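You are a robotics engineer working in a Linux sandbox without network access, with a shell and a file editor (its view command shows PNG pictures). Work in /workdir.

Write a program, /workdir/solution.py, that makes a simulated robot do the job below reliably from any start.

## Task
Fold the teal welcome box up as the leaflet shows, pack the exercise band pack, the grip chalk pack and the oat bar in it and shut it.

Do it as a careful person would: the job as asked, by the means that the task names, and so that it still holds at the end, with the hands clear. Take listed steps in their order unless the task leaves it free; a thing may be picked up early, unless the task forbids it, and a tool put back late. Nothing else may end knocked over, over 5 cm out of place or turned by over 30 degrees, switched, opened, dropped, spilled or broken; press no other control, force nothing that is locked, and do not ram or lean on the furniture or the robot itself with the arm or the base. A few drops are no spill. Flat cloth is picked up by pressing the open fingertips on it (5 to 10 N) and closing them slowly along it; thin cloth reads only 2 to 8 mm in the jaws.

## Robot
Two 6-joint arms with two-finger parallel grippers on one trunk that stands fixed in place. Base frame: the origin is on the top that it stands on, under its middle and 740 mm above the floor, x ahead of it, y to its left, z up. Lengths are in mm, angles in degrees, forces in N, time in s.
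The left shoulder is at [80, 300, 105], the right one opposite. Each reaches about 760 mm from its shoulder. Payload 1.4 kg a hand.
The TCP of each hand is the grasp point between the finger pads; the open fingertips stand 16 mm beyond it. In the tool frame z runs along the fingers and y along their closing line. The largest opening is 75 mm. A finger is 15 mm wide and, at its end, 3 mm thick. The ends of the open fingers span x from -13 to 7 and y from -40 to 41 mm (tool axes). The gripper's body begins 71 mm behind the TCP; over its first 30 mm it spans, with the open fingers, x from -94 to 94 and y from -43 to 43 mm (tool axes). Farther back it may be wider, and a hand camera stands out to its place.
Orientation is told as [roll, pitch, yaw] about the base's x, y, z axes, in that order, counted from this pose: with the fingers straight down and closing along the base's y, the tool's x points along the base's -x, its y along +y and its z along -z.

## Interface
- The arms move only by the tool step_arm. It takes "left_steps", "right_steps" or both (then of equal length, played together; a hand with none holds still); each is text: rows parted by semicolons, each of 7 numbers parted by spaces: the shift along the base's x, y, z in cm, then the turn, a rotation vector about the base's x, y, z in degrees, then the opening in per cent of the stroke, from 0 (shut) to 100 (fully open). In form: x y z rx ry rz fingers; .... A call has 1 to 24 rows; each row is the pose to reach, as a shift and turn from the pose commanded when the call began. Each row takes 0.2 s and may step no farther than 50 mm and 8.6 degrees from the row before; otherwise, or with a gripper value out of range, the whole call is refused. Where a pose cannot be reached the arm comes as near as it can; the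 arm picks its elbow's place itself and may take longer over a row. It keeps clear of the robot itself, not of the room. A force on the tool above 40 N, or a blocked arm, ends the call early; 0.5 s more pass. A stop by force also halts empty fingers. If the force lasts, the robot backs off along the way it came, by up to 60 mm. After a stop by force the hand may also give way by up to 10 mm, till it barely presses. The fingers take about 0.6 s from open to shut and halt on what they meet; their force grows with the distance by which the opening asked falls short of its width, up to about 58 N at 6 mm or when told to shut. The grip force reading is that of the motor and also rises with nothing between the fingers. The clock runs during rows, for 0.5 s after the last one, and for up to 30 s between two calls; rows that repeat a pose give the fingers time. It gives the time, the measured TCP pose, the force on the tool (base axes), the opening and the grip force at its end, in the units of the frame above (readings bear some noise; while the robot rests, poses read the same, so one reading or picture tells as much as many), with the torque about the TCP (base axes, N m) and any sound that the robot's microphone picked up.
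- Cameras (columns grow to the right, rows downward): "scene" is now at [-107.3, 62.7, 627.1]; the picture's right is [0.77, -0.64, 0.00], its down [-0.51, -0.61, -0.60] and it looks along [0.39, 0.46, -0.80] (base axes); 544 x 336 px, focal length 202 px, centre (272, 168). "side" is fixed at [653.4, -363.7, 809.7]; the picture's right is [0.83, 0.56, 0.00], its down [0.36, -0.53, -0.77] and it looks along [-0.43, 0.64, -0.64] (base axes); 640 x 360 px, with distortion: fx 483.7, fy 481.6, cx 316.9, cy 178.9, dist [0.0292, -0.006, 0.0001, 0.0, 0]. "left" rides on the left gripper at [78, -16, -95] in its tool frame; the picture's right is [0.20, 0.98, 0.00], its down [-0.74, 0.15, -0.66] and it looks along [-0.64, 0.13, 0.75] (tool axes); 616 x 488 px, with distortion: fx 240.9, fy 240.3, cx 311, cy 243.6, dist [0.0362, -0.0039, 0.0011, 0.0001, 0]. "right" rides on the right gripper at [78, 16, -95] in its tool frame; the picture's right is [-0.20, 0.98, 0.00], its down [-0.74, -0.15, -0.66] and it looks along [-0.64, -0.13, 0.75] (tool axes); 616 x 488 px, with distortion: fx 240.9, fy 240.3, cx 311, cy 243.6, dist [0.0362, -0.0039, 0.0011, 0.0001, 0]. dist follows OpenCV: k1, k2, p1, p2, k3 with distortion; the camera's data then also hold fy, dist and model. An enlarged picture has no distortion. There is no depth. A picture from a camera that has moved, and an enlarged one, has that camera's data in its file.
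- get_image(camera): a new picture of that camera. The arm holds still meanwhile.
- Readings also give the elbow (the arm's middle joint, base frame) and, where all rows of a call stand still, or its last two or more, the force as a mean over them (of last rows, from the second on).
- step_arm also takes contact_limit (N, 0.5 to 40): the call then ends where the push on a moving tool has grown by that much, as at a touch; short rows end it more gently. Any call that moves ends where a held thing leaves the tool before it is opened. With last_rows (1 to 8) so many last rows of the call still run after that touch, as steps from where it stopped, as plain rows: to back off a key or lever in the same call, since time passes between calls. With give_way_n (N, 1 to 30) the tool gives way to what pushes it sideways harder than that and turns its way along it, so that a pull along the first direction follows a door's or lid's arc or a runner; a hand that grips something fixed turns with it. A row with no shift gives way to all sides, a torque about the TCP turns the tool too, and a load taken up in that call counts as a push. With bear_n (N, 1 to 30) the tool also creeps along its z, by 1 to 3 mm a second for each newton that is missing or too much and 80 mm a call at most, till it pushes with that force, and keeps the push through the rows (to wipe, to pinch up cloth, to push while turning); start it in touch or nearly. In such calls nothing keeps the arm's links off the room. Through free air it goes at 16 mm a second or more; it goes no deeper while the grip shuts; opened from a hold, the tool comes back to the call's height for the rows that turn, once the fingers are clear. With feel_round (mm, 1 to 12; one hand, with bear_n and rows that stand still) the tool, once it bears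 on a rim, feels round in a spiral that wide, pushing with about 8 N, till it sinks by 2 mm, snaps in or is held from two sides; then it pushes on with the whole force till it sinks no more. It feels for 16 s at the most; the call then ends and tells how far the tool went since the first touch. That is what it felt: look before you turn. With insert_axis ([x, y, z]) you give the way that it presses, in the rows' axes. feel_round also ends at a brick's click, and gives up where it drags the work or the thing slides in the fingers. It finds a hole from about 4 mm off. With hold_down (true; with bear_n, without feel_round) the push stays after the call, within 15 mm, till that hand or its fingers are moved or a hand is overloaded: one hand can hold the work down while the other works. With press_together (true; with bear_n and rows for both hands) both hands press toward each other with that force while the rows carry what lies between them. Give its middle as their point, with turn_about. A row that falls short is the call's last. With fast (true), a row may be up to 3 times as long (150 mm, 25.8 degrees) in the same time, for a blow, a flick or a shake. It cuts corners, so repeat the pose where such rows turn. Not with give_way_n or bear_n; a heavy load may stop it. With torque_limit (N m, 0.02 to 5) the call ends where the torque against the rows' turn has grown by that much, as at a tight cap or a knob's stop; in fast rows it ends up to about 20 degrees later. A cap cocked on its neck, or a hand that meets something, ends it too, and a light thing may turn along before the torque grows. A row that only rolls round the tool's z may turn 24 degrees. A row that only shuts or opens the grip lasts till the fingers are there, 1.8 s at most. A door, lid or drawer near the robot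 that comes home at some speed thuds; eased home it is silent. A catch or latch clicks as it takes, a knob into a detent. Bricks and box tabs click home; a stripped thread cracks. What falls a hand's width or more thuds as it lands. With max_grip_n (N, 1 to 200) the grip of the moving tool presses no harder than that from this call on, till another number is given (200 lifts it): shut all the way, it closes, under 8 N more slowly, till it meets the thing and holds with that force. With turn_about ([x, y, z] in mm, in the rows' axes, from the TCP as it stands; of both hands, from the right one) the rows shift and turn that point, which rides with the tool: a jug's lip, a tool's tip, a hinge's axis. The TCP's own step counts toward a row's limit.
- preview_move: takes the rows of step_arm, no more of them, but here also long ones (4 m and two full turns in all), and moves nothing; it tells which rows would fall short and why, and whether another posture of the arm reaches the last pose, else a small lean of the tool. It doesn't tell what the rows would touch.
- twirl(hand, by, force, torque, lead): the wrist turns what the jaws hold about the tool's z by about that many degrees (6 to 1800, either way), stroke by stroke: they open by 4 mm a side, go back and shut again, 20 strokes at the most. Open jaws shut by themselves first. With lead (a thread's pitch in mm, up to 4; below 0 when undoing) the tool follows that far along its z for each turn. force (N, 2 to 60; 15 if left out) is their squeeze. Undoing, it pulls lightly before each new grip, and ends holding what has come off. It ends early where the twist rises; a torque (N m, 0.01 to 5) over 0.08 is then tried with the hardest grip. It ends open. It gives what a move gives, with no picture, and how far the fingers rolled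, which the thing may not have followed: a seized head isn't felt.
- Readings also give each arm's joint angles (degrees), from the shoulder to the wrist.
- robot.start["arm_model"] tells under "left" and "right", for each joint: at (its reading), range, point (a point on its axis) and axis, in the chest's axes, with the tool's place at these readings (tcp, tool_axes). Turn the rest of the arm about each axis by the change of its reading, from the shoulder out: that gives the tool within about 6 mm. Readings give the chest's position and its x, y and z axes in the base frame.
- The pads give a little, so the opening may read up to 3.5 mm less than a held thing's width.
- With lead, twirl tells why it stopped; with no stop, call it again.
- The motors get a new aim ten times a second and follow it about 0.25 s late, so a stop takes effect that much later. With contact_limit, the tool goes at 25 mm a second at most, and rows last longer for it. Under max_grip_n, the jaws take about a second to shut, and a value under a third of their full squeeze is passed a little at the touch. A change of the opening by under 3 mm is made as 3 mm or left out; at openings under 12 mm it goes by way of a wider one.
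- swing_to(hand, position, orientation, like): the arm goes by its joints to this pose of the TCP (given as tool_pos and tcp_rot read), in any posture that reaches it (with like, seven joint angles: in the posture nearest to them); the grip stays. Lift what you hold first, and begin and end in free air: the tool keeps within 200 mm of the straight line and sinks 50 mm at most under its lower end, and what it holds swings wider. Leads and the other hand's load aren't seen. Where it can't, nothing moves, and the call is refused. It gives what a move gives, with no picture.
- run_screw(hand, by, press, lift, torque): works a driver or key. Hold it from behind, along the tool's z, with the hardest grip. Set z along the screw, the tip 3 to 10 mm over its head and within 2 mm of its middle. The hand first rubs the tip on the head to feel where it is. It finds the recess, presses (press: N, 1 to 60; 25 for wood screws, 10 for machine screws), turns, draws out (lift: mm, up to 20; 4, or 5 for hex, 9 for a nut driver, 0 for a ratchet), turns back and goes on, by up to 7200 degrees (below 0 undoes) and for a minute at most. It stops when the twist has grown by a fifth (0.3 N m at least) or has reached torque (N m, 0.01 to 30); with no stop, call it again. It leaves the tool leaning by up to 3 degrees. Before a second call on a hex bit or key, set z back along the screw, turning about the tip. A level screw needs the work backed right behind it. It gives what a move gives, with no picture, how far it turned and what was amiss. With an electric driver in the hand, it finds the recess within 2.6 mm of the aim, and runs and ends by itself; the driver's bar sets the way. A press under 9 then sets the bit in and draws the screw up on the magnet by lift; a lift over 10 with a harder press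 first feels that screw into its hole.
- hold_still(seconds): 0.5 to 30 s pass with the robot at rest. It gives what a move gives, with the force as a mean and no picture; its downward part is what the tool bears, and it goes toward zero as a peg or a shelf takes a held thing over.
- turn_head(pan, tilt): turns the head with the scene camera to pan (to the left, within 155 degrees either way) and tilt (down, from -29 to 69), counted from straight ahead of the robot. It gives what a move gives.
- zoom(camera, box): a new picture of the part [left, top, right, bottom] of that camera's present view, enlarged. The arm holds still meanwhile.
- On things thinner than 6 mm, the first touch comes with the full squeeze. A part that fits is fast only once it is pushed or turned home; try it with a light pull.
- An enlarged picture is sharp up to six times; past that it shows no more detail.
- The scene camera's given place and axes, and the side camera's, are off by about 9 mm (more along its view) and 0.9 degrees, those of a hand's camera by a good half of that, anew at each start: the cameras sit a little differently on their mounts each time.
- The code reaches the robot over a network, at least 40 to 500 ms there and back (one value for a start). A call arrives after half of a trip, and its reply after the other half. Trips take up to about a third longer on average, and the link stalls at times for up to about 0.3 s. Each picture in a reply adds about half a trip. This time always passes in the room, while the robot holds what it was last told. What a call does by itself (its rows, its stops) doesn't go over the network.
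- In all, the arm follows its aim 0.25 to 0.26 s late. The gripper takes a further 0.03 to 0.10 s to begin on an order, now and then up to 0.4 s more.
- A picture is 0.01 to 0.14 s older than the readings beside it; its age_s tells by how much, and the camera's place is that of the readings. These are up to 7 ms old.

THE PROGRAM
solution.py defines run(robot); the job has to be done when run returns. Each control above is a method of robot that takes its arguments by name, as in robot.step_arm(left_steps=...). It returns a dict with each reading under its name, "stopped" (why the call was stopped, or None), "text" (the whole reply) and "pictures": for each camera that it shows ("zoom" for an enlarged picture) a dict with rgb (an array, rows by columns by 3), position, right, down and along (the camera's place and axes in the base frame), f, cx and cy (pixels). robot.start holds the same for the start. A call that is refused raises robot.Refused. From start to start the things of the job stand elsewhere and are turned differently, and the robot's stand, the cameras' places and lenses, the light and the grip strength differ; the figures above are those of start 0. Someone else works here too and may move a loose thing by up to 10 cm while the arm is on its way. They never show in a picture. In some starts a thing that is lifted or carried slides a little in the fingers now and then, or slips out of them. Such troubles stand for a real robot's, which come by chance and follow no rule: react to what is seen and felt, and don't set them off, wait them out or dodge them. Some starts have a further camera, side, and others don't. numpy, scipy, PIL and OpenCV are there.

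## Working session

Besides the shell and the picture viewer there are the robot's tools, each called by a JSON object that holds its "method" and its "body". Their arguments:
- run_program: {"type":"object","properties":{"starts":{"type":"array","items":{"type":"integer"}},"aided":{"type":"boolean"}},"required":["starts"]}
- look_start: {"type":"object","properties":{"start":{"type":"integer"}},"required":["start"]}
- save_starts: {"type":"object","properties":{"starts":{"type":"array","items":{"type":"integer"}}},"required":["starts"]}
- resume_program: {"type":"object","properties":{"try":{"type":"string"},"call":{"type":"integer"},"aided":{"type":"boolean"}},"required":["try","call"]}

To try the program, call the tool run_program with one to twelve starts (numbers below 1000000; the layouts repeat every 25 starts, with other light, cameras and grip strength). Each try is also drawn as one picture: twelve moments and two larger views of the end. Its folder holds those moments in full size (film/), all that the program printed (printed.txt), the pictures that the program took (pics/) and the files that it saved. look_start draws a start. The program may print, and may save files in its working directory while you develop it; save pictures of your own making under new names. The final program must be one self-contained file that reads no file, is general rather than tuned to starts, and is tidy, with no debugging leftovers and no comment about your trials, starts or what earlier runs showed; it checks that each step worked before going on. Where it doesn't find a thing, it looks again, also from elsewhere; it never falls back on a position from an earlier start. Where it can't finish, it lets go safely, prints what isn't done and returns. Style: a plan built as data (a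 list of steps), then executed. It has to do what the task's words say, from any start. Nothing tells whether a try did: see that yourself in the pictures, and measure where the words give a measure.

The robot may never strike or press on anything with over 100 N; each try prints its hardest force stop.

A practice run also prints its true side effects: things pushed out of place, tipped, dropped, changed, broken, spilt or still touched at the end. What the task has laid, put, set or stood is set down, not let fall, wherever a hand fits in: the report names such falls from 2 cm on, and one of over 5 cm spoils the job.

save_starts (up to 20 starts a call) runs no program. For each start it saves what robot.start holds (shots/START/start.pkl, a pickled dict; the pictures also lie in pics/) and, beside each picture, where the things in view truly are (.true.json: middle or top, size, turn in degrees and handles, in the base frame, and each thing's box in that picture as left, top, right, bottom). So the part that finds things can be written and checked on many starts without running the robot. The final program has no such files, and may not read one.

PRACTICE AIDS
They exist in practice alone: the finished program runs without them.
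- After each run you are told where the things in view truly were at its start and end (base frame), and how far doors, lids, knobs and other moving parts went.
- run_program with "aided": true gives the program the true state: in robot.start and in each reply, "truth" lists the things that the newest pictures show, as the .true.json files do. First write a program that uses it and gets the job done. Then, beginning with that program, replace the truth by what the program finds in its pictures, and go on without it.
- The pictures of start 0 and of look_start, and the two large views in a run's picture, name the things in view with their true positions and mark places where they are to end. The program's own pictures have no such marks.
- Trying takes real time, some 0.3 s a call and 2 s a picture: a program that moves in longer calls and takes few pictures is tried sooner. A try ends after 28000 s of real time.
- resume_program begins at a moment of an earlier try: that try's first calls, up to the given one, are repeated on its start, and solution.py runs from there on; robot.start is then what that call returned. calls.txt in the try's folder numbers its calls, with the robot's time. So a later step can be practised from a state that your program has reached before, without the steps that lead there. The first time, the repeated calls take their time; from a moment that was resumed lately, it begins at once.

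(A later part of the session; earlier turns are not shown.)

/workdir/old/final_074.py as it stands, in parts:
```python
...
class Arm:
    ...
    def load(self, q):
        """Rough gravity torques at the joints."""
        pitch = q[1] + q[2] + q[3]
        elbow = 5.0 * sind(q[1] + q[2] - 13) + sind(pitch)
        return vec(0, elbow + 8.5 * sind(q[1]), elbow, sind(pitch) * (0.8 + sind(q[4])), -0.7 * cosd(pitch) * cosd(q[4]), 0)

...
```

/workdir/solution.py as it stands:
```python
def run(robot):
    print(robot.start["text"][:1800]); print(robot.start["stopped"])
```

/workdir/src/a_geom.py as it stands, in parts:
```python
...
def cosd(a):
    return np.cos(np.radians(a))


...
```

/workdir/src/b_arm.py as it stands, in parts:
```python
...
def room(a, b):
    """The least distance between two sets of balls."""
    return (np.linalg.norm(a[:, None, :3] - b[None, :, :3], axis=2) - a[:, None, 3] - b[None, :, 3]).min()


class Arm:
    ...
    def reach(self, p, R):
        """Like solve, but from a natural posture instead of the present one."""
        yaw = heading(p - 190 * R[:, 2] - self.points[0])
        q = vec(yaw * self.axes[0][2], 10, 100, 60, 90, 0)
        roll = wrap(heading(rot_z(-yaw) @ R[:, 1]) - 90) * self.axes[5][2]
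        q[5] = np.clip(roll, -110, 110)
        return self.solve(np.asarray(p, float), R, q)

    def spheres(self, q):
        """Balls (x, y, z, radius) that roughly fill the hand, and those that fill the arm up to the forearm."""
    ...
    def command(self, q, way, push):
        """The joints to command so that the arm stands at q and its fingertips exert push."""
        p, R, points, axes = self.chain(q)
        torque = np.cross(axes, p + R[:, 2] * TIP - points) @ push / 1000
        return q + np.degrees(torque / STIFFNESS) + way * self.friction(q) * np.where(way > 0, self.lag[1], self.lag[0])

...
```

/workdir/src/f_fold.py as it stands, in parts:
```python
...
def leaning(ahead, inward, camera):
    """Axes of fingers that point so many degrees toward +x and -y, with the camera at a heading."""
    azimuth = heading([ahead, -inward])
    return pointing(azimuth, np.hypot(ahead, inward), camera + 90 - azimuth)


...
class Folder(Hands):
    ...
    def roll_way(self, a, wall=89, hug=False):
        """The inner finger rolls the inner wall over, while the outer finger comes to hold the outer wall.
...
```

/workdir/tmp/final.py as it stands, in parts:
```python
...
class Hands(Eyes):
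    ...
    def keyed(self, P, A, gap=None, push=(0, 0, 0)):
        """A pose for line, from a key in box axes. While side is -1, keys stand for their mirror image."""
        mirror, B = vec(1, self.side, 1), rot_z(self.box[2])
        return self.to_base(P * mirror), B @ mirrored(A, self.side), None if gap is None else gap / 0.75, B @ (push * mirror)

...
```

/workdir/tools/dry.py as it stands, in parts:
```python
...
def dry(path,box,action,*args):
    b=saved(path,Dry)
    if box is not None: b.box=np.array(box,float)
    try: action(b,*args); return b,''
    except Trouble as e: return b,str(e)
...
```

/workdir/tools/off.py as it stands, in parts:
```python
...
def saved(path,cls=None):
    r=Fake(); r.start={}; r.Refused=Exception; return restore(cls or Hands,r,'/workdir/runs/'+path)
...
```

{"method": "resume_program", "body": {"try": "075_start72", "call": 399}}

```text
start 72: the program ran to its end; ended at 863 s after 0 calls; force stops 0; side effects: none; picture: runs/076_start72/film.png
truly, at the start (base frame, mm): teal welcome box middle [249.0, 231.0, 2.0], turned 77.0 degrees; exercise band pack middle [18.0, 621.0, 17.0], turned 74.0 degrees; teal welcome box inside top [245.0, 232.0, 3.0], turned 77.0 degrees; grip chalk pack middle [103.0, 591.0, 17.0], turned 71.0 degrees; oat bar middle [183.0, 563.0, 16.0], turned 67.0 degrees; teal welcome box right front ear middle [353.0, 319.0, 2.0], turned to -0.0 degrees (shut 90.0, open 0.0); teal welcome box front wall middle [329.0, 213.0, 2.0], turned to -0.0 degrees (shut 90.0, open 0.0); teal welcome box right outer wall middle [275.0, 346.0, 2.0], turned to -0.0 degrees (shut 90.0, open 0.0); teal welcome box right wall top middle [282.0, 377.0, 2.0], turned to 0.0 degrees (shut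 90.0, open 0.0); teal welcome box right inner wall middle [290.0, 408.0, 2.0], turned to 0.0 degrees (shut 90.0, open 0.0); teal welcome box left front ear middle [304.0, 107.0, 2.0], turned to -0.0 degrees (shut 90.0, open 0.0); teal welcome box right back ear middle [194.0, 355.0, 2.0], turned to 0.0 degrees (shut 90.0, open 0.0); teal welcome box back wall middle [168.0, 250.0, 2.0], turned to -0.0 degrees (shut 90.0, open 0.0); teal welcome box left outer wall middle [222.0, 117.0, 2.0], turned to -0.0 degrees (shut 90.0, open 0.0); teal welcome box left wall top middle [215.0, 85.0, 2.0], turned to 0.0 degrees (shut 90.0, open 0.0); teal welcome box left back ear middle [145.0, 144.0, 2.0], turned to 0.0 degrees (shut 90.0, open 0.0)
truly, at the end (base frame, mm): teal welcome box middle [251.0, -2.0, 2.0], turned -95.0 degrees; exercise band pack middle [18.0, 621.0, 17.0], turned 74.0 degrees; teal welcome box inside top [255.0, -2.0, 3.0], turned -95.0 degrees; grip chalk pack middle [103.0, 591.0, 17.0], turned 71.0 degrees; oat bar middle [183.0, 563.0, 16.0], turned 67.0 degrees; teal welcome box tuck flap middle [306.0, -6.0, 190.0], turned to 1.0 degrees (shut 90.0, open 0.0); teal welcome box right lid wing middle [298.0, -104.0, 113.0], turned to 0.1 degrees (shut 90.0, open 0.0); teal welcome box lid middle [306.0, -6.0, 112.0], turned to -0.0 degrees (shut 90.0, open 0.0); teal welcome box right wall top middle [244.0, -87.0, 60.0], turned to 90.6 degrees (shut 90.0, open 0.0); teal welcome box right inner wall middle [244.0, -83.0, 31.0], turned to 88.7 degrees (shut 90.0, open 0.0); teal welcome box right outer wall middle [244.0, -90.0, 31.0], turned to 89.5 degrees (shut 90.0, open 0.0); teal welcome box right front ear middle [214.0, -84.0, 29.0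], turned to 89.5 degrees (shut 90.0, open 0.0); teal welcome box right back ear middle [274.0, -89.0, 29.0], turned to 89.5 degrees (shut 90.0, open 0.0); teal welcome box front wall middle [197.0, 3.0, 30.0], turned to 90.5 degrees (shut 90.0, open 0.0); teal welcome box back wall middle [305.0, -6.0, 31.0], turned to 89.5 degrees (shut 90.0, open 0.0); teal welcome box left lid wing middle [314.0, 91.0, 113.0], turned to 0.3 degrees (shut 90.0, open 0.0)
truly, parts that move: teal welcome box right front ear turns from 90 (shut) to 0 (open) degrees: -0 at the start, -8.3 to 157.2 on the way, 89.5 at the end; teal welcome box front wall turns from 90 (shut) to 0 (open) degrees: -0 at the start, -0 to 140.5 on the way, 90.5 at the end; teal welcome box right outer wall turns from 90 (shut) to 0 (open) degrees: -0 at the start, -0 to 90.6 on the way, 89.5 at the end; teal welcome box right wall top turns from 90 (shut) to 0 (open) degrees: 0 at the start, 0 to 98.1 on the way, 90.6 at the end; teal welcome box right inner wall turns from 90 (shut) to 0 (open) degrees: 0 at the start, 0 to 107.3 on the way, 88.7 at the end; teal welcome box left front ear turns from 90 (shut) to 0 (open) degrees: -0 at the start, -8.3 to 154 on the way, 89.5 at the end; teal welcome box right back ear turns from 90 (shut) to 0 (open) degrees: 0 at the start, -0.3 to 162.6 on the way, 89.5 at the end; teal welcome box back wall turns from 90 (shut) to 0 (open) degrees: -0 at the start, -0 to 134.4 on the way, 89.5 at the end
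clock: 862.8
left_tool_pos: [224.4, 338.9, 85.0]
left_tcp_rot: [3.1, 2.8, -0.1]
left_ft_force: [-0.3, 0.2, 1.1]
left_wrist_torque: [-0.04, 0.02, -0.02]
left_finger_gap: 45.5
left_finger_force: 0.1
left_joint angles: [-7.8, -10.3, 0.0, 123.7, 69.0, 93.5, -8.0]
left_elbow: [33.2, 295.8, 364.9]
right_tool_pos: [239.6, -87.0, 204.8]
right_tcp_rot: [-22.9, 5.1, 88.8]
right_ft_force: [-1.3, -2.5, -0.7]
right_wrist_torque: [0.07, -0.02, -0.07]
right_finger_gap: 0.0
right_finger_force: 38.6
right_joint angles: [66.9, 5.4, 0.0, 84.8, 85.5, 113.1, -23.8]
right_elbow: [78.1, -259.0, 368.1]
right hand out of reach, approached as far as the arm can: row 3 (row 3: joint 4 at its end (1 is at the shoulder); short by 7.0 mm and 0.0 degrees)
right joints allow a turn about the tool's z of: [150.0, -90.0]
chest position: [-0.2, 0.0, 104.9]
chest axes: [[1.0, 0.0, 0.0], [0.0, 1.0, 0.0], [0.0, 0.0, 1.0]]
head pan, tilt: [1.5, 58.3]
None
```

```bash
cd /workdir && cp old/final_074.py solution.py && for r in 068 072 073 074; do for f in runs/${r}_start*/printed.txt; do awk -v n=$(basename $(dirname $f)) '/^STEP/{s=$2} /out of reach|^STOP/{print n, "step", s, $0}' $f; done; done | sed -E 's/_start/:/; s/hand out of reach, approached as far as the arm can//; s/\(1 is at the shoulder\)//; s/the commanded pose is now.*//; s/ +/ /g; s/\(row [0-9]+:/(/' | cut -c1-150 | grep -v "held thing" | head -50; grep -c "held thing" runs/068_start*/printed.txt | tr '\n' ' '; python3 -c "
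import pickle;s=pickle.load(open('shots/0/start.pkl','rb'));print(s['arm_model']['right']['range'])"
```

```text
068:27 step 7 TEXT 354 right : row 2 ( the arm would meet the other arm; short by 3.0 mm and 3.0 degrees)
068:27 step 7 TEXT 355 right : row 1 ( the arm would meet the other arm; short by 10.0 mm and 7.0 degrees)
068:27 step 7 TEXT 356 right : row 1 ( the arm would meet the other arm; short by 10.0 mm and 6.0 degrees)
068:27 step 7 TEXT 360 right : row 1 ( the arm would meet the other arm; short by 19.0 mm and 2.0 degrees)
068:31 step 7 TEXT 352 right : row 2 ( the arm would meet the other arm; short by 5.0 mm and 3.0 degrees)
068:31 step 7 TEXT 353 right : row 1 ( the arm would meet the other arm; short by 11.0 mm and 8.0 degrees)
068:31 step 7 TEXT 354 right : row 1 ( the arm would meet the other arm; short by 12.0 mm and 6.0 degrees)
068:31 step 7 TEXT 359 right : row 1 ( the arm would meet the other arm; short by 21.0 mm and 1.0 degrees)
068:31 step 7 TEXT 365 right : row 2 ( the arm would meet the other arm; short by 18.0 mm and 2.0 degrees)
068:31 step 7 TEXT 370 right : row 20 ( joint 4 at its end ; short by 17.0 mm and 3.0 degrees)
068:32 step 7 TEXT 355 right : row 3 ( the arm would meet the other arm; short by 4.0 mm and 3.0 degrees)
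068:32 step 7 TEXT 356 right : row 1 ( the arm would meet the other arm; short by 9.0 mm and 6.0 degrees)
068:32 step 7 TEXT 357 right : row 1 ( the arm would meet the other arm; short by 9.0 mm and 4.0 degrees)
068:33 step 7 TEXT 342 right : row 3 ( the arm would meet the other arm; short by 4.0 mm and 3.0 degrees)
068:33 step 7 TEXT 343 right : row 1 ( the arm would meet the other arm; short by 11.0 mm and 7.0 degrees)
068:33 step 7 TEXT 344 right : row 1 ( the arm would meet the other arm; short by 12.0 mm and 5.0 degrees)
068:33 step 7 TEXT 348 right : row 1 ( the arm would meet the other arm; short by 19.0 mm and 2.0 degrees)
072:52 step 7 TEXT 409 right : row 2 ( the arm would meet the other arm; short by 3.0 mm and 3.0 degrees)
072:52 step 7 TEXT 410 right : row 1 ( the arm would meet the other arm; short by 27.0 mm and 7.0 degrees)
072:52 step 7 TEXT 411 right : row 1 ( the arm would meet the other arm; short by 15.0 mm and 3.0 degrees)
072:52 step 7 TEXT 416 right : row 1 ( the arm would meet the other arm; short by 17.0 mm and 4.0 degrees)
072:52 step 7 TEXT 445 right : row 2 ( the arm would meet the other arm; short by 4.0 mm and 3.0 degrees)
072:52 step 7 TEXT 446 right : row 1 ( the arm would meet the other arm; short by 6.0 mm and 4.0 degrees)
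072:52 step 7 TEXT 447 right : row 1 ( the arm would meet the other arm; short by 8.0 mm and 3.0 degrees)
072:52 step 7 TEXT 489 right : row 2 ( the arm would meet the other arm; short by 4.0 mm and 3.0 degrees)
072:52 step 7 TEXT 490 right : row 1 ( the arm would meet the other arm; short by 6.0 mm and 5.0 degrees)
072:52 step 7 TEXT 491 right : row 1 ( the arm would meet the other arm; short by 8.0 mm and 4.0 degrees)
072:52 step 7 TEXT 494 right : row 1 ( the arm would meet the other arm; short by 1.0 mm and 3.0 degrees)
072:52 step 7 TEXT 527 right : row 2 ( the arm would meet the other arm; short by 4.0 mm and 3.0 degrees)
072:52 step 7 TEXT 528 right : row 1 ( the arm would meet the other arm; short by 15.0 mm and 3.0 degrees)
072:52 step 7 TEXT 529 right : row 1 ( the arm would meet the other arm; short by 14.0 mm and 3.0 degrees)
072:52 step 7 TEXT 565 right : row 2 ( the arm would meet the other arm; short by 4.0 mm and 3.0 degrees)
072:52 step 7 TEXT 566 right : row 1 ( the arm would meet the other arm; short by 5.0 mm and 4.0 degrees)
072:52 step 7 TEXT 567 right : row 1 ( the arm would meet the other arm; short by 15.0 mm and 2.0 degrees)
072:52 step 7 TEXT 604 right : row 2 ( the arm would meet the other arm; short by 4.0 mm and 3.0 degrees)
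072:52 step 7 TEXT 605 right : row 1 ( the arm would meet the other arm; short by 6.0 mm and 4.0 degrees)
072:52 step 7 TEXT 606 right : row 1 ( the arm would meet the other arm; short by 13.0 mm and 3.0 degrees)
072:52 step 7 TEXT 641 right : row 3 ( the arm would meet the other arm; short by 4.0 mm and 3.0 degrees)
072:52 step 7 TEXT 642 right : row 1 ( the arm would meet the other arm; short by 6.0 mm and 3.0 degrees)
072:52 step 7 TEXT 643 right : row 1 ( the arm would meet the other arm; short by 13.0 mm and 2.0 degrees)
072:53 step 3 STOP call 188 stopped in row 6 (right hand): the force on the tool passed its limit at 40 N (the reading
072:53 step 3 STOP call 190 stopped in row 3 (right hand): the force on the tool passed its limit at 40 N (the reading
072:55 step 7 TEXT 385 right : row 3 ( the arm would meet the other arm; short by 3.0 mm and 2.0 degrees)
072:55 step 7 TEXT 386 right : row 1 ( the arm would meet the other arm; short by 14.0 mm and 2.0 degrees)
072:55 step 7 TEXT 387 right : row 1 ( the arm would meet the other arm; short by 14.0 mm and 2.0 degrees)
072:55 step 7 TEXT 392 right : row 1 ( the arm would meet the other arm; short by 11.0 mm and 3.0 degrees)
072:55 step 7 TEXT 393 right : row 1 ( the arm would meet the other arm; short by 5.0 mm and 1.0 degrees)
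072:55 step 7 TEXT 423 right : row 2 ( the arm would meet the other arm; short by 4.0 mm and 3.0 degrees)
072:55 step 7 TEXT 424 right : row 1 ( the arm would meet the other arm; short by 17.0 mm and 2.0 degrees)
072:55 step 7 TEXT 425 right : row 1 ( the arm would meet the other arm; short by 18.0 mm and 2.0 degrees)
runs/068_start26/printed.txt:2 runs/068_start27/printed.txt:2 runs/068_start28/printed.txt:1 runs/068_start29/printed.txt:3 runs/068_start30/printed.txt:3 runs/068_start31/printed.txt:2 runs/068_start32/printed.txt:2 runs/068_start33/printed.txt:0 runs/068_start34/printed.txt:1 runs/068_start35/printed.txt:1 runs/068_start36/printed.txt:1 runs/068_start37/printed.txt:2 [[-148.0, 173.0], [-88.0, 118.0], [0.0, 0.0], [2.0, 175.0], [-88.0, 88.0], [2.0, 178.0], [-118.0, 118.0]]
```

```bash
cd /workdir && grep -h -B9 -A12 "TEXT 354" runs/068_start27/printed.txt | cut -c1-120 | grep -v "^  TEXT" | head -24; cat > tmp/d3.py <<'EOF'
exec(open('/workdir/tools/dry.py').read())
b=saved('074_start53/s6.pkl',Dry); b.box=vec(266,0,0)
def pose(hand,P,A,push=(0,0,0)):
    b.use(hand); p,R,_,f=b.keyed(P,A,0,np.array(push,float)); a=b.arms[hand]; q,m=a.reach(p,R); a.aim=q; return a.command(q,np.zeros(6),f)
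def gap(ql,qr):
    L=np.vstack(b.arms['left'].spheres(ql)); R=np.vstack(b.arms['right'].spheres(qr))
    d=np.linalg.norm(L[:,None,:3]-R[None,:,:3],axis=2)-L[:,None,3]-R[None,:,3]; i,j=np.unravel_index(d.argmin(),d.shape)
    return '%.0f (L%d %s R%d %s)'%(d.min(),i,(L[i,:3]-[266,0,0]).round(),j,(R[j,:3]-[266,0,0]).round())
for y,z,lean in ((51,33,28),(55,41,28),(49,38,34),(45,41,42),(40,42,50)):
    ql=pose('left',vec(-54,y,z),leaning(0,lean,90),(0,0,-6))
    print(y,z,lean,'finger edge y at rim %.1f'%(y+(62-z)*np.tan(np.radians(lean))+7/cosd(lean)),'self %.0f'%room(b.arms['left'].spheres(ql)[0],b.arms['left'].spheres(ql)[1][:7]),[gap(ql,pose('right',*b.roll_way(a)[:2])) for a in (135,152)])
EOF
./py tmp/d3.py
```

```text
    sweep 28 f1.2 s1.00 lag-3.4/0.0 #345 r[-16.9 185.6  45.1] F[ 0.1  1.  -1.9] g0.0 
    sweep 49 f0.5 s1.00 lag-3.5/0.0 #346 r[-13.  167.9  77.5] F[-0.8  1.8 -0.9] g12.7 
    sweep 70 f0.0 s1.00 lag-0.7/0.0 #347 r[ -7.1 145.2  96.3] F[ 0.7  2.3 -1.5] g35.6 
    sweep 92 f0.0 s1.00 lag-0.2/0.0 #348 r[  0.7 116.4 102.3] F[-1.7  3.  -1.5] g58.2 
    sweep 45 f2.0 s1.00 lag-2.7/0.0 #349 r[-4.2 83.  88.5] F[0.6 1.5 3.1] g61.1 
    sweep 92 f0.7 s1.00 lag0.2/0.0 #350 r[-4.5 67.5 55.3] F[0.8 2.8 2.5] g68.1 
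    roll 104 #351 r[-5.9 67.6 43.6] F[1.  1.9 0.5] g64.2 
    roll 119 #352 r[-8.4 64.9 34.1] F[-0.5  2.   1.4] g55.6 
    roll 134 #353 r[-8.4 68.4 26. ] F[-0.2  1.1  1. ] g47.6 
    roll 149 #355 r[-8.9 71.4 25. ] F[ 0.3  1.7 -0.4] g34.3 
    roll 164 #357 r[-6.9 77.5 20.4] F[-3.1  0.6 13.8] g23.1 
    roll 180 #358 r[-7.2 81.7 20.6] F[-4.7  4.2  8.1] g11.4 
    squeeze 0 #359 r[-6.9 83.4 20.4] F[-2.7  4.3  7.1] g8.6 
    ajar #360 r[-7.6 84.7 14.2] F[0.7 0.6 0.4] g17.4 
  SOUND 361 heard: click, click
    seat 4 #362 r[-14.6  84.6  13.7] F[ 4.7  0.9 -4.6] g8.8 
    let go #366 r[-56.7  80.6  62.7] F[ 0.6  0.2 -1. ] g39.5 
  seen #371 [267.6   0.8  -3.9] 234/260 f=90 b=91 l=-2 rw=89 rt=84 ri=95 [209, 12, -34, -11, -168, -229, -212] | box 269
51 33 28 finger edge y at rim 74.3 self 93 ['21 (L17 [-17.  55. 221.] R17 [-28. -42. 221.])', '11 (L17 [-17.  55. 221.] R17 [-29. -31. 209.])']
55 41 28 finger edge y at rim 74.1 self 91 ['26 (L17 [-17.  59. 229.] R17 [-28. -42. 221.])', '17 (L17 [-17.  59. 229.] R17 [-29. -31. 209.])']
49 38 34 finger edge y at rim 73.6 self 88 ['41 (L17 [-17.  75. 223.] R17 [-28. -42. 221.])', '31 (L17 [-17.  75. 223.] R17 [-29. -31. 209.])']
45 41 42 finger edge y at rim 73.3 self 86 ['64 (L3 [-58.  61. 105.] R11 [-40. -58. 105.])', '54 (L15 [-32.  59. 133.] R17 [-29. -31. 209.])']
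40 42 50 finger edge y at rim 74.7 self 89 ['70 (L3 [-59.  67. 101.] R11 [-40. -58. 105.])', '64 (L15 [-32.  69. 130.] R17 [-29. -31. 209.])']
```

```bash
cd /workdir && wc -l src/*.py && cat src/d_cal.py
```

```text
   109 src/a_geom.py
   287 src/b_arm.py
    29 src/box0.py
   367 src/c_vis.py
   253 src/d_cal.py
    70 src/dev.py
   100 src/e_act.py
   374 src/f_fold.py
   176 src/g_pack.py
   126 src/h_lid.py
   276 src/i_job.py
    94 src/lib0.py
    14 src/tips0.py
    37 src/vis0.py
  2312 total

# --------------------------------------------------------------- calibration

APEX = vec(4.5, 39, 16.8)
HEAD_SPREAD = vec(7, 7, 11, 0.6, 0.6, 0.6)
# How far back, up and outward a hand may go at the ends of a swing.
LIFTS = [(0, 30, 0), (0, 60, 0), (0, 0, 60), (50, 30, 0), (0, 100, 0), (0, 60, 60), (70, 30, 70), (0, 100, 100), (0, 150, 0), (0, 150, 100)]
GAZES = [vec(250, 10, 20), vec(170, 250, 0), vec(200, -150, 0)]
SPANS = (45, 35, 25, 16, 10, 6, 4, 3, 3)


class Eyes(Body):
    """The cameras, and the errors of cameras and arms as measured on the flat blank."""

    def __init__(self, robot):
        super().__init__(robot)
        self.head_err = np.zeros(6)
        self.head = {k: v for k, v in robot.start["pictures"]["scene"].items() if k != "rgb"}
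        self.head_size = vec(*robot.start["pictures"]["scene"]["rgb"].shape[1::-1])
        self.places = []      # (x, y, yaw) of the blank, each time it lay somewhere new
        self.views = []
        self.tips = {}        # for each hand, its camera and the pixels of its fingertips in several pictures
        self.edge = None      # the x of the table's far edge
        self.leeway = 40      # the room that a swing keeps
        self.box = None
        self.folds = {}       # the angle of each crease

    def head_camera(self, given, err=None):
        e, A = self.head_err if err is None else err, cam_axes(given)
        return given["position"] + A @ e[:3], A @ rot(e[3:])

    def face(self, point):
        """Turn the head toward a point and return its whole picture."""
        d = point - vec(-120, 0, 620)
        self.note(self.robot.turn_head(pan=float(heading(d)), tilt=float(min(68, heading([np.hypot(*d[:2]), -d[2]])))))
        given = self.robot.get_image(camera="scene")["pictures"]["scene"]
        self.head = {k: v for k, v in given.items() if k != "rgb"}
        return placed(given, *self.head_camera(given))

    def close_up(self, point, half):
        """An enlarged head picture that reaches about half to each side of a point."""
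        cam = placed(self.head, *self.head_camera(self.head))
        size = self.head_size * min(0.5, half * cam["f"] / ((point - cam["position"]) @ cam["along"]) / self.head_size[0])
        middle = np.clip(project(cam, point), size, self.head_size - size)
        given = self.robot.zoom(camera="scene", box=[int(v) for v in (*(middle - size), *(middle + size))])["pictures"]["zoom"]
        return dict(placed(given, *self.head_camera(given)), given={k: v for k, v in given.items() if k != "rgb"})

    def hand_view(self, hand, box=None):
        arm = self.arms[hand]
        if box is None:
            given = self.robot.get_image(camera=hand)["pictures"][hand]
        else:
            given = self.robot.zoom(camera=hand, box=box)["pictures"]["zoom"]
        return placed(given, *arm.camera(way=arm.way))

    def see_tips(self, hand):
        """Measure where the open fingertips stand in the hand's own camera."""
        arm, lens = self.arms[hand], self.arms[hand].lens
        cam = placed(self.hand_view(hand, [int(lens["cx"] + d) if i % 2 == 0 else int(lens["cy"] + d)
                                           for i, d in enumerate((-125, -110, 125, 88))]), *arm.mount)
        found = [find_tip(cam, np.zeros(3), np.eye(3), side) for side in (1, -1)]
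        if found[0] is not None and found[1] is not None and abs(np.linalg.norm(found[0] - found[1]) / cam["f"] - 0.575) < 0.08:
            del cam["rgb"]
            self.tips.setdefault(hand, (cam, []))[1].append(found)

    def add_view(self, source, cam, spread=(10, 10, 10, 3, 3, 3)):
        """Measure a camera's place against the flat blank and keep it for adjust."""
        start = in_box(cam, self.box)
        x, info, agree = fit_outline(cam, lambda x: shifted(start, x), spread, SPANS)
        if agree < 70:
            return False
        found = shifted(start, x)
        floor = np.diag(vec(0.5, 0.5, 0.5, 0.12, 0.12, 0.12) ** 2) * (0.05 if source == "scene" else 1)
        weight = np.linalg.cholesky(np.linalg.inv(np.linalg.inv(info + 1e-3 * np.eye(6)) + floor)).T
        state = cam["given"] if source == "scene" else (self.arms[source].q, self.arms[source].way)
        self.views.append((source, state, len(self.places) - 1, found["position"], cam_axes(found), weight))
        return True

    def adjust(self):
        """Find the errors of head and arms, and the blank's places, that best explain all views."""
        n = len(ARM_SPREAD)
        spread = np.r_[HEAD_SPREAD, ARM_SPREAD, ARM_SPREAD]
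        known = {}

        def split(x):
            e = x[:len(spread)] * spread
            return {"scene": e[:6], "left": e[6:6 + n], "right": e[6 + n:]}, x[len(spread):].reshape(-1, 3)

        def miss(x):
            errs, places = split(x)
            out = [x[:len(spread)]]
            for i, (source, state, k, p, A, weight) in enumerate(self.views):
                key = (i, errs[source].tobytes(), places[k].tobytes())
                if key not in known:
                    at, axes = (self.head_camera(state, errs[source]) if source == "scene"
                                else self.arms[source].camera(state[0], errs[source], state[1]))
                    R = rot_z(-places[k][2])
                    turn = np.degrees(cv2.Rodrigues(R @ axes @ A.T)[0].ravel())
                    known[key] = weight @ np.r_[R @ (at - [*places[k][:2], 0]) - p, turn]
                out.append(known[key])
            for hand, (cam, found) in self.tips.items():
                e, (p, A) = errs[hand], self.arms[hand].mount
                seen = project(placed(cam, p + e[:3], rot(e[3:6]) @ A), [APEX, APEX * [1, -1, 1]])
                out.append(((seen - np.median(found, 0)) * 135 / cam["f"] / 0.3).ravel())
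            return np.concatenate(out)

        x = np.r_[np.r_[self.head_err, self.arms["left"].err, self.arms["right"].err] / spread, np.ravel(self.places)]
        x = least_squares(miss, x, max_nfev=4).x
        errs, places = split(least_squares(miss, x, loss="soft_l1", f_scale=3, max_nfev=8).x)
        self.head_err, self.places, self.box = errs["scene"], list(places), places[-1].copy()
        for h in HANDS:
            self.arms[h].err = errs[h]

    def to_base(self, *P):
        """A point given in box axes."""
        return rot_z(self.box[2]) @ vec(*P).ravel() + [self.box[0], self.box[1], 0]

    def find_blank(self):
        """Find the flat blank and the table's edge with the head camera, and take the blank as lying in a new place."""
        for point in GAZES:
            cam = self.face(point)
            box = search_blank(cam)
            if box is None:
                continue
            self.box = box
            self.places.append(box)
            if not self.add_view("scene", self.close_up(self.to_base(50, 0, 0), 330)):
                self.places.pop()
                continue
            self.adjust()
            self.edge = find_edge(placed(cam, *self.head_camera(self.head))) or self.edge
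            if self.edge:
                return
        raise Trouble("the flat box and the table's edge are not to be seen")

    def match(self, cam, box, spread, guesses):
        """Fit the box to a picture from each guess at its angles, and take the best fit if it is good.

        The first guess is what is expected, and holds unless the picture speaks against it."""
        balls = np.vstack([part for arm in self.arms.values() for part in arm.spheres(arm.q)])
        fits = [fit_box(cam, box, {**self.folds, **guess}, spread, balls, SPANS[2:]) for guess in guesses]
        scores = [1.85 * agree - 0.85 * due - mismatch(cam, place, folds, balls) / 30 for place, folds, agree, due in fits]
        scores[0] += 8
        place, folds, agree, due = fits[np.argmax(scores)]
        seen(self, cam, box, spread, guesses, balls, fits, scores)
        if agree < max(25, 0.45 * due):
            return False
        self.box, self.folds = place, folds
        return True

    def observe(self, spread=None, guesses=({},), place=(8, 8, 3), at=(30, 0, 25), half=270):
        """Measure the box's place, and the creases named in spread, with the head camera."""
        box = self.box
        for point in GAZES:
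            if self.match(self.close_up(rot_z(box[2]) @ at + [*box[:2], 0], half), box, {"box": place, **(spread or {})}, guesses):
                return
            box = search_box(self.face(point), box, {**self.folds, **guesses[0]})
        raise Trouble("the box is not to be seen as it should be")

    def postures(self, hand, count):
        """A number of well spread postures of an arm from which its camera sees much of the flat blank."""
        arm, rng = self.arms[hand], np.random.default_rng(SIGN[hand] + 7)
        outline = FLAT_POINTS @ rot_z(self.box[2]).T + [*self.box[:2], 0]
        good = []
        for _ in range(4000):
            p = rng.uniform([170, -130, 60], [340, 190, 170]) * [1, SIGN[hand], 1]
            R = pointing(rng.uniform(-190, 40) * SIGN[hand], rng.uniform(0, 62), rng.uniform(-180, 180))
            cam = placed(arm.lens, p + R @ arm.mount[0], R @ arm.mount[1])
            u, v = project(cam, outline).T
            if ((u > 0) & (u < 2 * cam["cx"]) & (v > 0) & (v < cam["cy"] + 15)).sum() < 130 or cam["position"][2] < 100:
                continue
            q, miss = arm.reach(p + R[:, 2] * TIP, R)
            if miss < 0.5 and np.minimum(q - arm.lo, arm.hi - q).min() > 3 and min(self.clearance(hand, q), self.box_room(hand, q, 100)) > 45:
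                good.append(q)
            if len(good) >= 80:
                break
        chosen = good[:1]
        while len(chosen) < min(count, len(good)):
            chosen.append(max(good, key=lambda q: min(np.linalg.norm((q - c) * [1.5, 1.5, 1, 1.5, 1.5, 0.7]) for c in chosen)))
        return chosen

    def survey(self, hand, count=12):
        """Look at the flat blank, and at the fingertips, from many postures of one arm."""
        arm, chosen, taken = self.arms[hand], self.postures(hand, count), 0
        while chosen:
            q = chosen.pop(int(np.argmin([np.abs(c - arm.aim).max() for c in chosen])))
            if self.swing(hand, q, 100) is None and self.add_view(hand, self.hand_view(hand)):
                taken += 1
                if len(self.tips.get(hand, ((), ()))[1]) < 5:
                    self.see_tips(hand)
                if taken == 3:
                    self.adjust()
        if taken < 7 or hand not in self.tips:
            raise Trouble(f"the {hand} hand's camera does not show the flat box and the fingertips")
        self.adjust()

    def limb_room(self, hand, q, box):
        """Room between a wrist and forearm at joints q and a box that stands at (x, y, yaw)."""
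        own, limbs = self.arms[hand].spheres(q)
        return card_room((np.vstack([own[-2:], limbs[-4:]])[:, :3] - [*box[:2], 0]) @ rot_z(box[2]), self.folds) - 36

    def box_room(self, hand, q, grip):
        """Room between an arm at joints q and the box or the table."""
        p, R = self.arms[hand].tip(q)
        points = hand_points(hand, 0.75 * grip) @ R.T + p
        least = np.where(points[:, 0] < (self.edge or np.inf) + 8, points[:, 2], 99).min()
        if self.box is None:
            return least
        return min(least, card_room((points - [*self.box[:2], 0]) @ rot_z(self.box[2]), self.folds), self.limb_room(hand, q, self.box))

    def swing(self, hand, q, grip=None):
        """Go to joints q by the joints, arching the way as far as it takes to stay clear of the box and the robot."""
        arm, ways = self.arms[hand], []
        grip = arm.grip if grip is None else grip
        ends = [(arm.tip(joints)[0], self.box_room(hand, joints, g) - 2) for joints, g in ((arm.aim, arm.grip), (q, grip))]
        tight = min(15, *(self.clearance(hand, joints) - 1 for joints in (q, arm.aim)))

        def spare(joints, g):
            wanted = min(self.leeway, *(max(free, min(12, free + np.linalg.norm(arm.tip(joints)[0] - p) / 4)) for p, free in ends))
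            return min(self.box_room(hand, joints, g) - wanted, self.clearance(hand, joints) - tight)

        def routes():
            drawn = [np.r_[joints[0], 5, 100, 72, 90, joints[5]] for joints in (arm.aim, q)]
            tucked = (q + arm.aim) / 2
            tucked[1:5] = 25, 72, 80, 90
            lifts = [vec(-back, out * SIGN[hand], up) for back, up, out in LIFTS]
            raised = [[arm.solve(p + lift, R, joints, 40.0)[0] for joints in (arm.aim, q) for p, R in [arm.tip(joints)]] for lift in lifts]
            yield [arm.aim, q]
            for via, (first, last) in product(([], [tucked], drawn), raised):
                yield [arm.aim, first, *via, last, q]
            rng = np.random.default_rng(0)
            for _ in range(250):
                via = np.clip((q + arm.aim) / 2 + rng.normal(0, [25, 20, 25, 25, 20, 30]), arm.lo, arm.hi)
                if spare(via, max(grip, arm.grip)) > 0:
                    yield [arm.aim, raised[rng.integers(len(lifts))][0], via, raised[rng.integers(len(lifts))][1], q]

        for stations in routes():
            way = [row[0] for a, b in zip(stations, stations[1:]) for row in arm.arc(b, None, a)]
            rows = [(joints, arm.grip if k < len(way) // 2 else grip, np.zeros(3)) for k, joints in enumerate(way)]
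            least = np.inf
            for k, (a, b) in enumerate(zip([arm.aim] + way, way)):
                wide = max(row[1] for row in rows[max(0, k - 3):k + 1])
                least = min(least, spare((a + b) / 2, wide), spare(b, wide))
                if ways and least < max(w[0] for w in ways):
                    break
            ways.append((least, rows))
            if least >= 0:
                break
        least, rows = max(ways, key=lambda way: way[0])
        if least < 0: print('  tight swing', hand, least, [e[1] for e in ends], tight)
        if least < -10:
            raise Trouble(f"the {hand} arm finds no free way")
        return self.play(free=True, **{hand: rows})
```

```bash
cd /workdir && cat src/e_act.py
```

```text
# ------------------------------------------------------------------- motions

def press_spots():
    """Points of the flat blank that lie well inside its outline."""
    whole = cv2.morphologyEx(np.max(list(MASKS.values()), 0), cv2.MORPH_CLOSE, np.ones((15, 15)))
    inside = cv2.distanceTransform(whole, cv2.DIST_L2, 5) / 2
    return [vec(x, y) for x in range(-80, 250, 20) for y in range(-180, 181, 20) if inside[2 * y + 600, 2 * x + 600] > 22]


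PRESS_SPOTS = press_spots()


def mirrored(A, side):
    """Tool axes as given, or for side -1 their mirror image."""
    return vec(1, side, 1)[:, None] * A * vec(1, side, 1)


class Hands(Eyes):
    """The basic motions."""

    side = 1

    def go(self, hand, p, R, grip=None):
        q, miss = self.arms[hand].reach(p, R)
        if miss > 8:
            raise Trouble(f"the {hand} arm does not reach {np.round(p)}")
        self.swing(hand, q, grip)

    def keyed(self, P, A, gap=None, push=(0, 0, 0)):
        """A pose for line, from a key in box axes. While side is -1, keys stand for their mirror image."""
        mirror, B = vec(1, self.side, 1), rot_z(self.box[2])
        return self.to_base(P * mirror), B @ mirrored(A, self.side), None if gap is None else gap / 0.75, B @ (push * mirror)

    def felt(self, hand):
        """Where the fingertips are, in the axes of keyed."""
        return rot_z(-self.box[2]) @ (self.arms[hand].tip()[0] - [*self.box[:2], 0]) * [1, self.side, 1]

    def move(self, hand, *keys, step=20, **options):
        """Go along straight lines through keys: fingertips, axes and, if given, gap and push."""
        return self.play(**{hand: self.arms[hand].line([self.keyed(*key) for key in keys], step)}, **options)

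    def go_to(self, hand, *key):
        self.go(hand, *self.keyed(*key)[:3])

    def park(self, *hands):
        for h in hands:
            self.go(h, vec(230, 335 * SIGN[h], 70), mirrored(pointing(-90, 0, 0), SIGN[h]))
            if np.abs(self.arms[h].q - self.arms[h].aim).max() > 1.2:
                print('ANCHOR',h,self.arms[h].q - self.arms[h].aim)
                self.anchor(h)

    def use(self, hand):
        """Take keys as meant for the left hand, and mirror them for the right."""
        self.side = SIGN[hand]

    def shove(self, goal):
        """Press the flat blank with both hands and slide it to goal (x, y, yaw), if two good spots to press are found."""
        def spot(point, t, z=0):
            x, y, yaw = self.box + (goal - self.box) * t
            return rot_z(yaw) @ vec(*point, 0) + [x, y, z]

        def fits(hand, point):
            ways = [spot(point, t) for t in np.linspace(0, 1, 5)]
            return all(125 < x < self.edge - 33 and np.hypot(x - 60, y - 300 * SIGN[hand]) > 200 and -130 < y * SIGN[hand] < 400 for x, y, _ in ways)

        pairs = [(a, b) for a, b in product(*([p for p in PRESS_SPOTS if fits(h, p)] for h in HANDS))
                 if min((spot(a, t) - spot(b, t))[1] for t in (0, 1)) > 130 and np.linalg.norm(a - b) > 170]
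        if not pairs:
            return False
        points = dict(zip(HANDS, max(pairs, key=lambda pair: np.linalg.norm(pair[0] - pair[1]))))
        n = int(max(np.linalg.norm(spot(p, 1) - spot(p, 0)) for p in points.values()) / 14) + 1
        axes = {h: mirrored(pointing(-90, 14, 0), SIGN[h]) for h in HANDS}
        for h in HANDS:
            self.go(h, spot(points[h], 0, 35), axes[h], 0)
        self.play(**{h: self.arms[h].line([(spot(p, 0, 10), axes[h]), (spot(p, 0, 1), axes[h], 0, -6 * EZ)], 8) for h, p in points.items()})
        for k in range(0, n, 4):
            rows = {}
            for h, p in points.items():
                z, ts = self.arms[h].tip()[0][2], np.arange(k + 1, min(k + 4, n) + 1) / n
                rows[h] = self.arms[h].line([(spot(p, t, z), axes[h], 0, 4 * unit(spot(p, t) - spot(p, t - 0.01)) - 7 * EZ) for t in ts])
            if self.play(**rows):
                break
        self.play(**{h: self.arms[h].line([(p, axes[h]), (p + EZ * 50, axes[h])]) for h in HANDS for p in [self.arms[h].tip()[0]]})
        return True

    def lay_out(self, inside, within):
        """Slide the flat blank till it lies along the table's edge, with its middle so far inside of it."""
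        for _ in range(12):
            self.find_blank()
            way = vec(self.edge - inside, 36, -90) - self.box
            way[2] = wrap(way[2])
            print(self.box, self.edge, self.robot.angles()[:40])
            if (np.abs(way) < within).all():
                return
            if not any(self.shove(self.box + way * part) for part in (1.1, 1, 0.8, 0.6, 0.4, 0.2)):
                break
            self.park(*HANDS)
        raise Trouble("the flat box does not slide into place")
```

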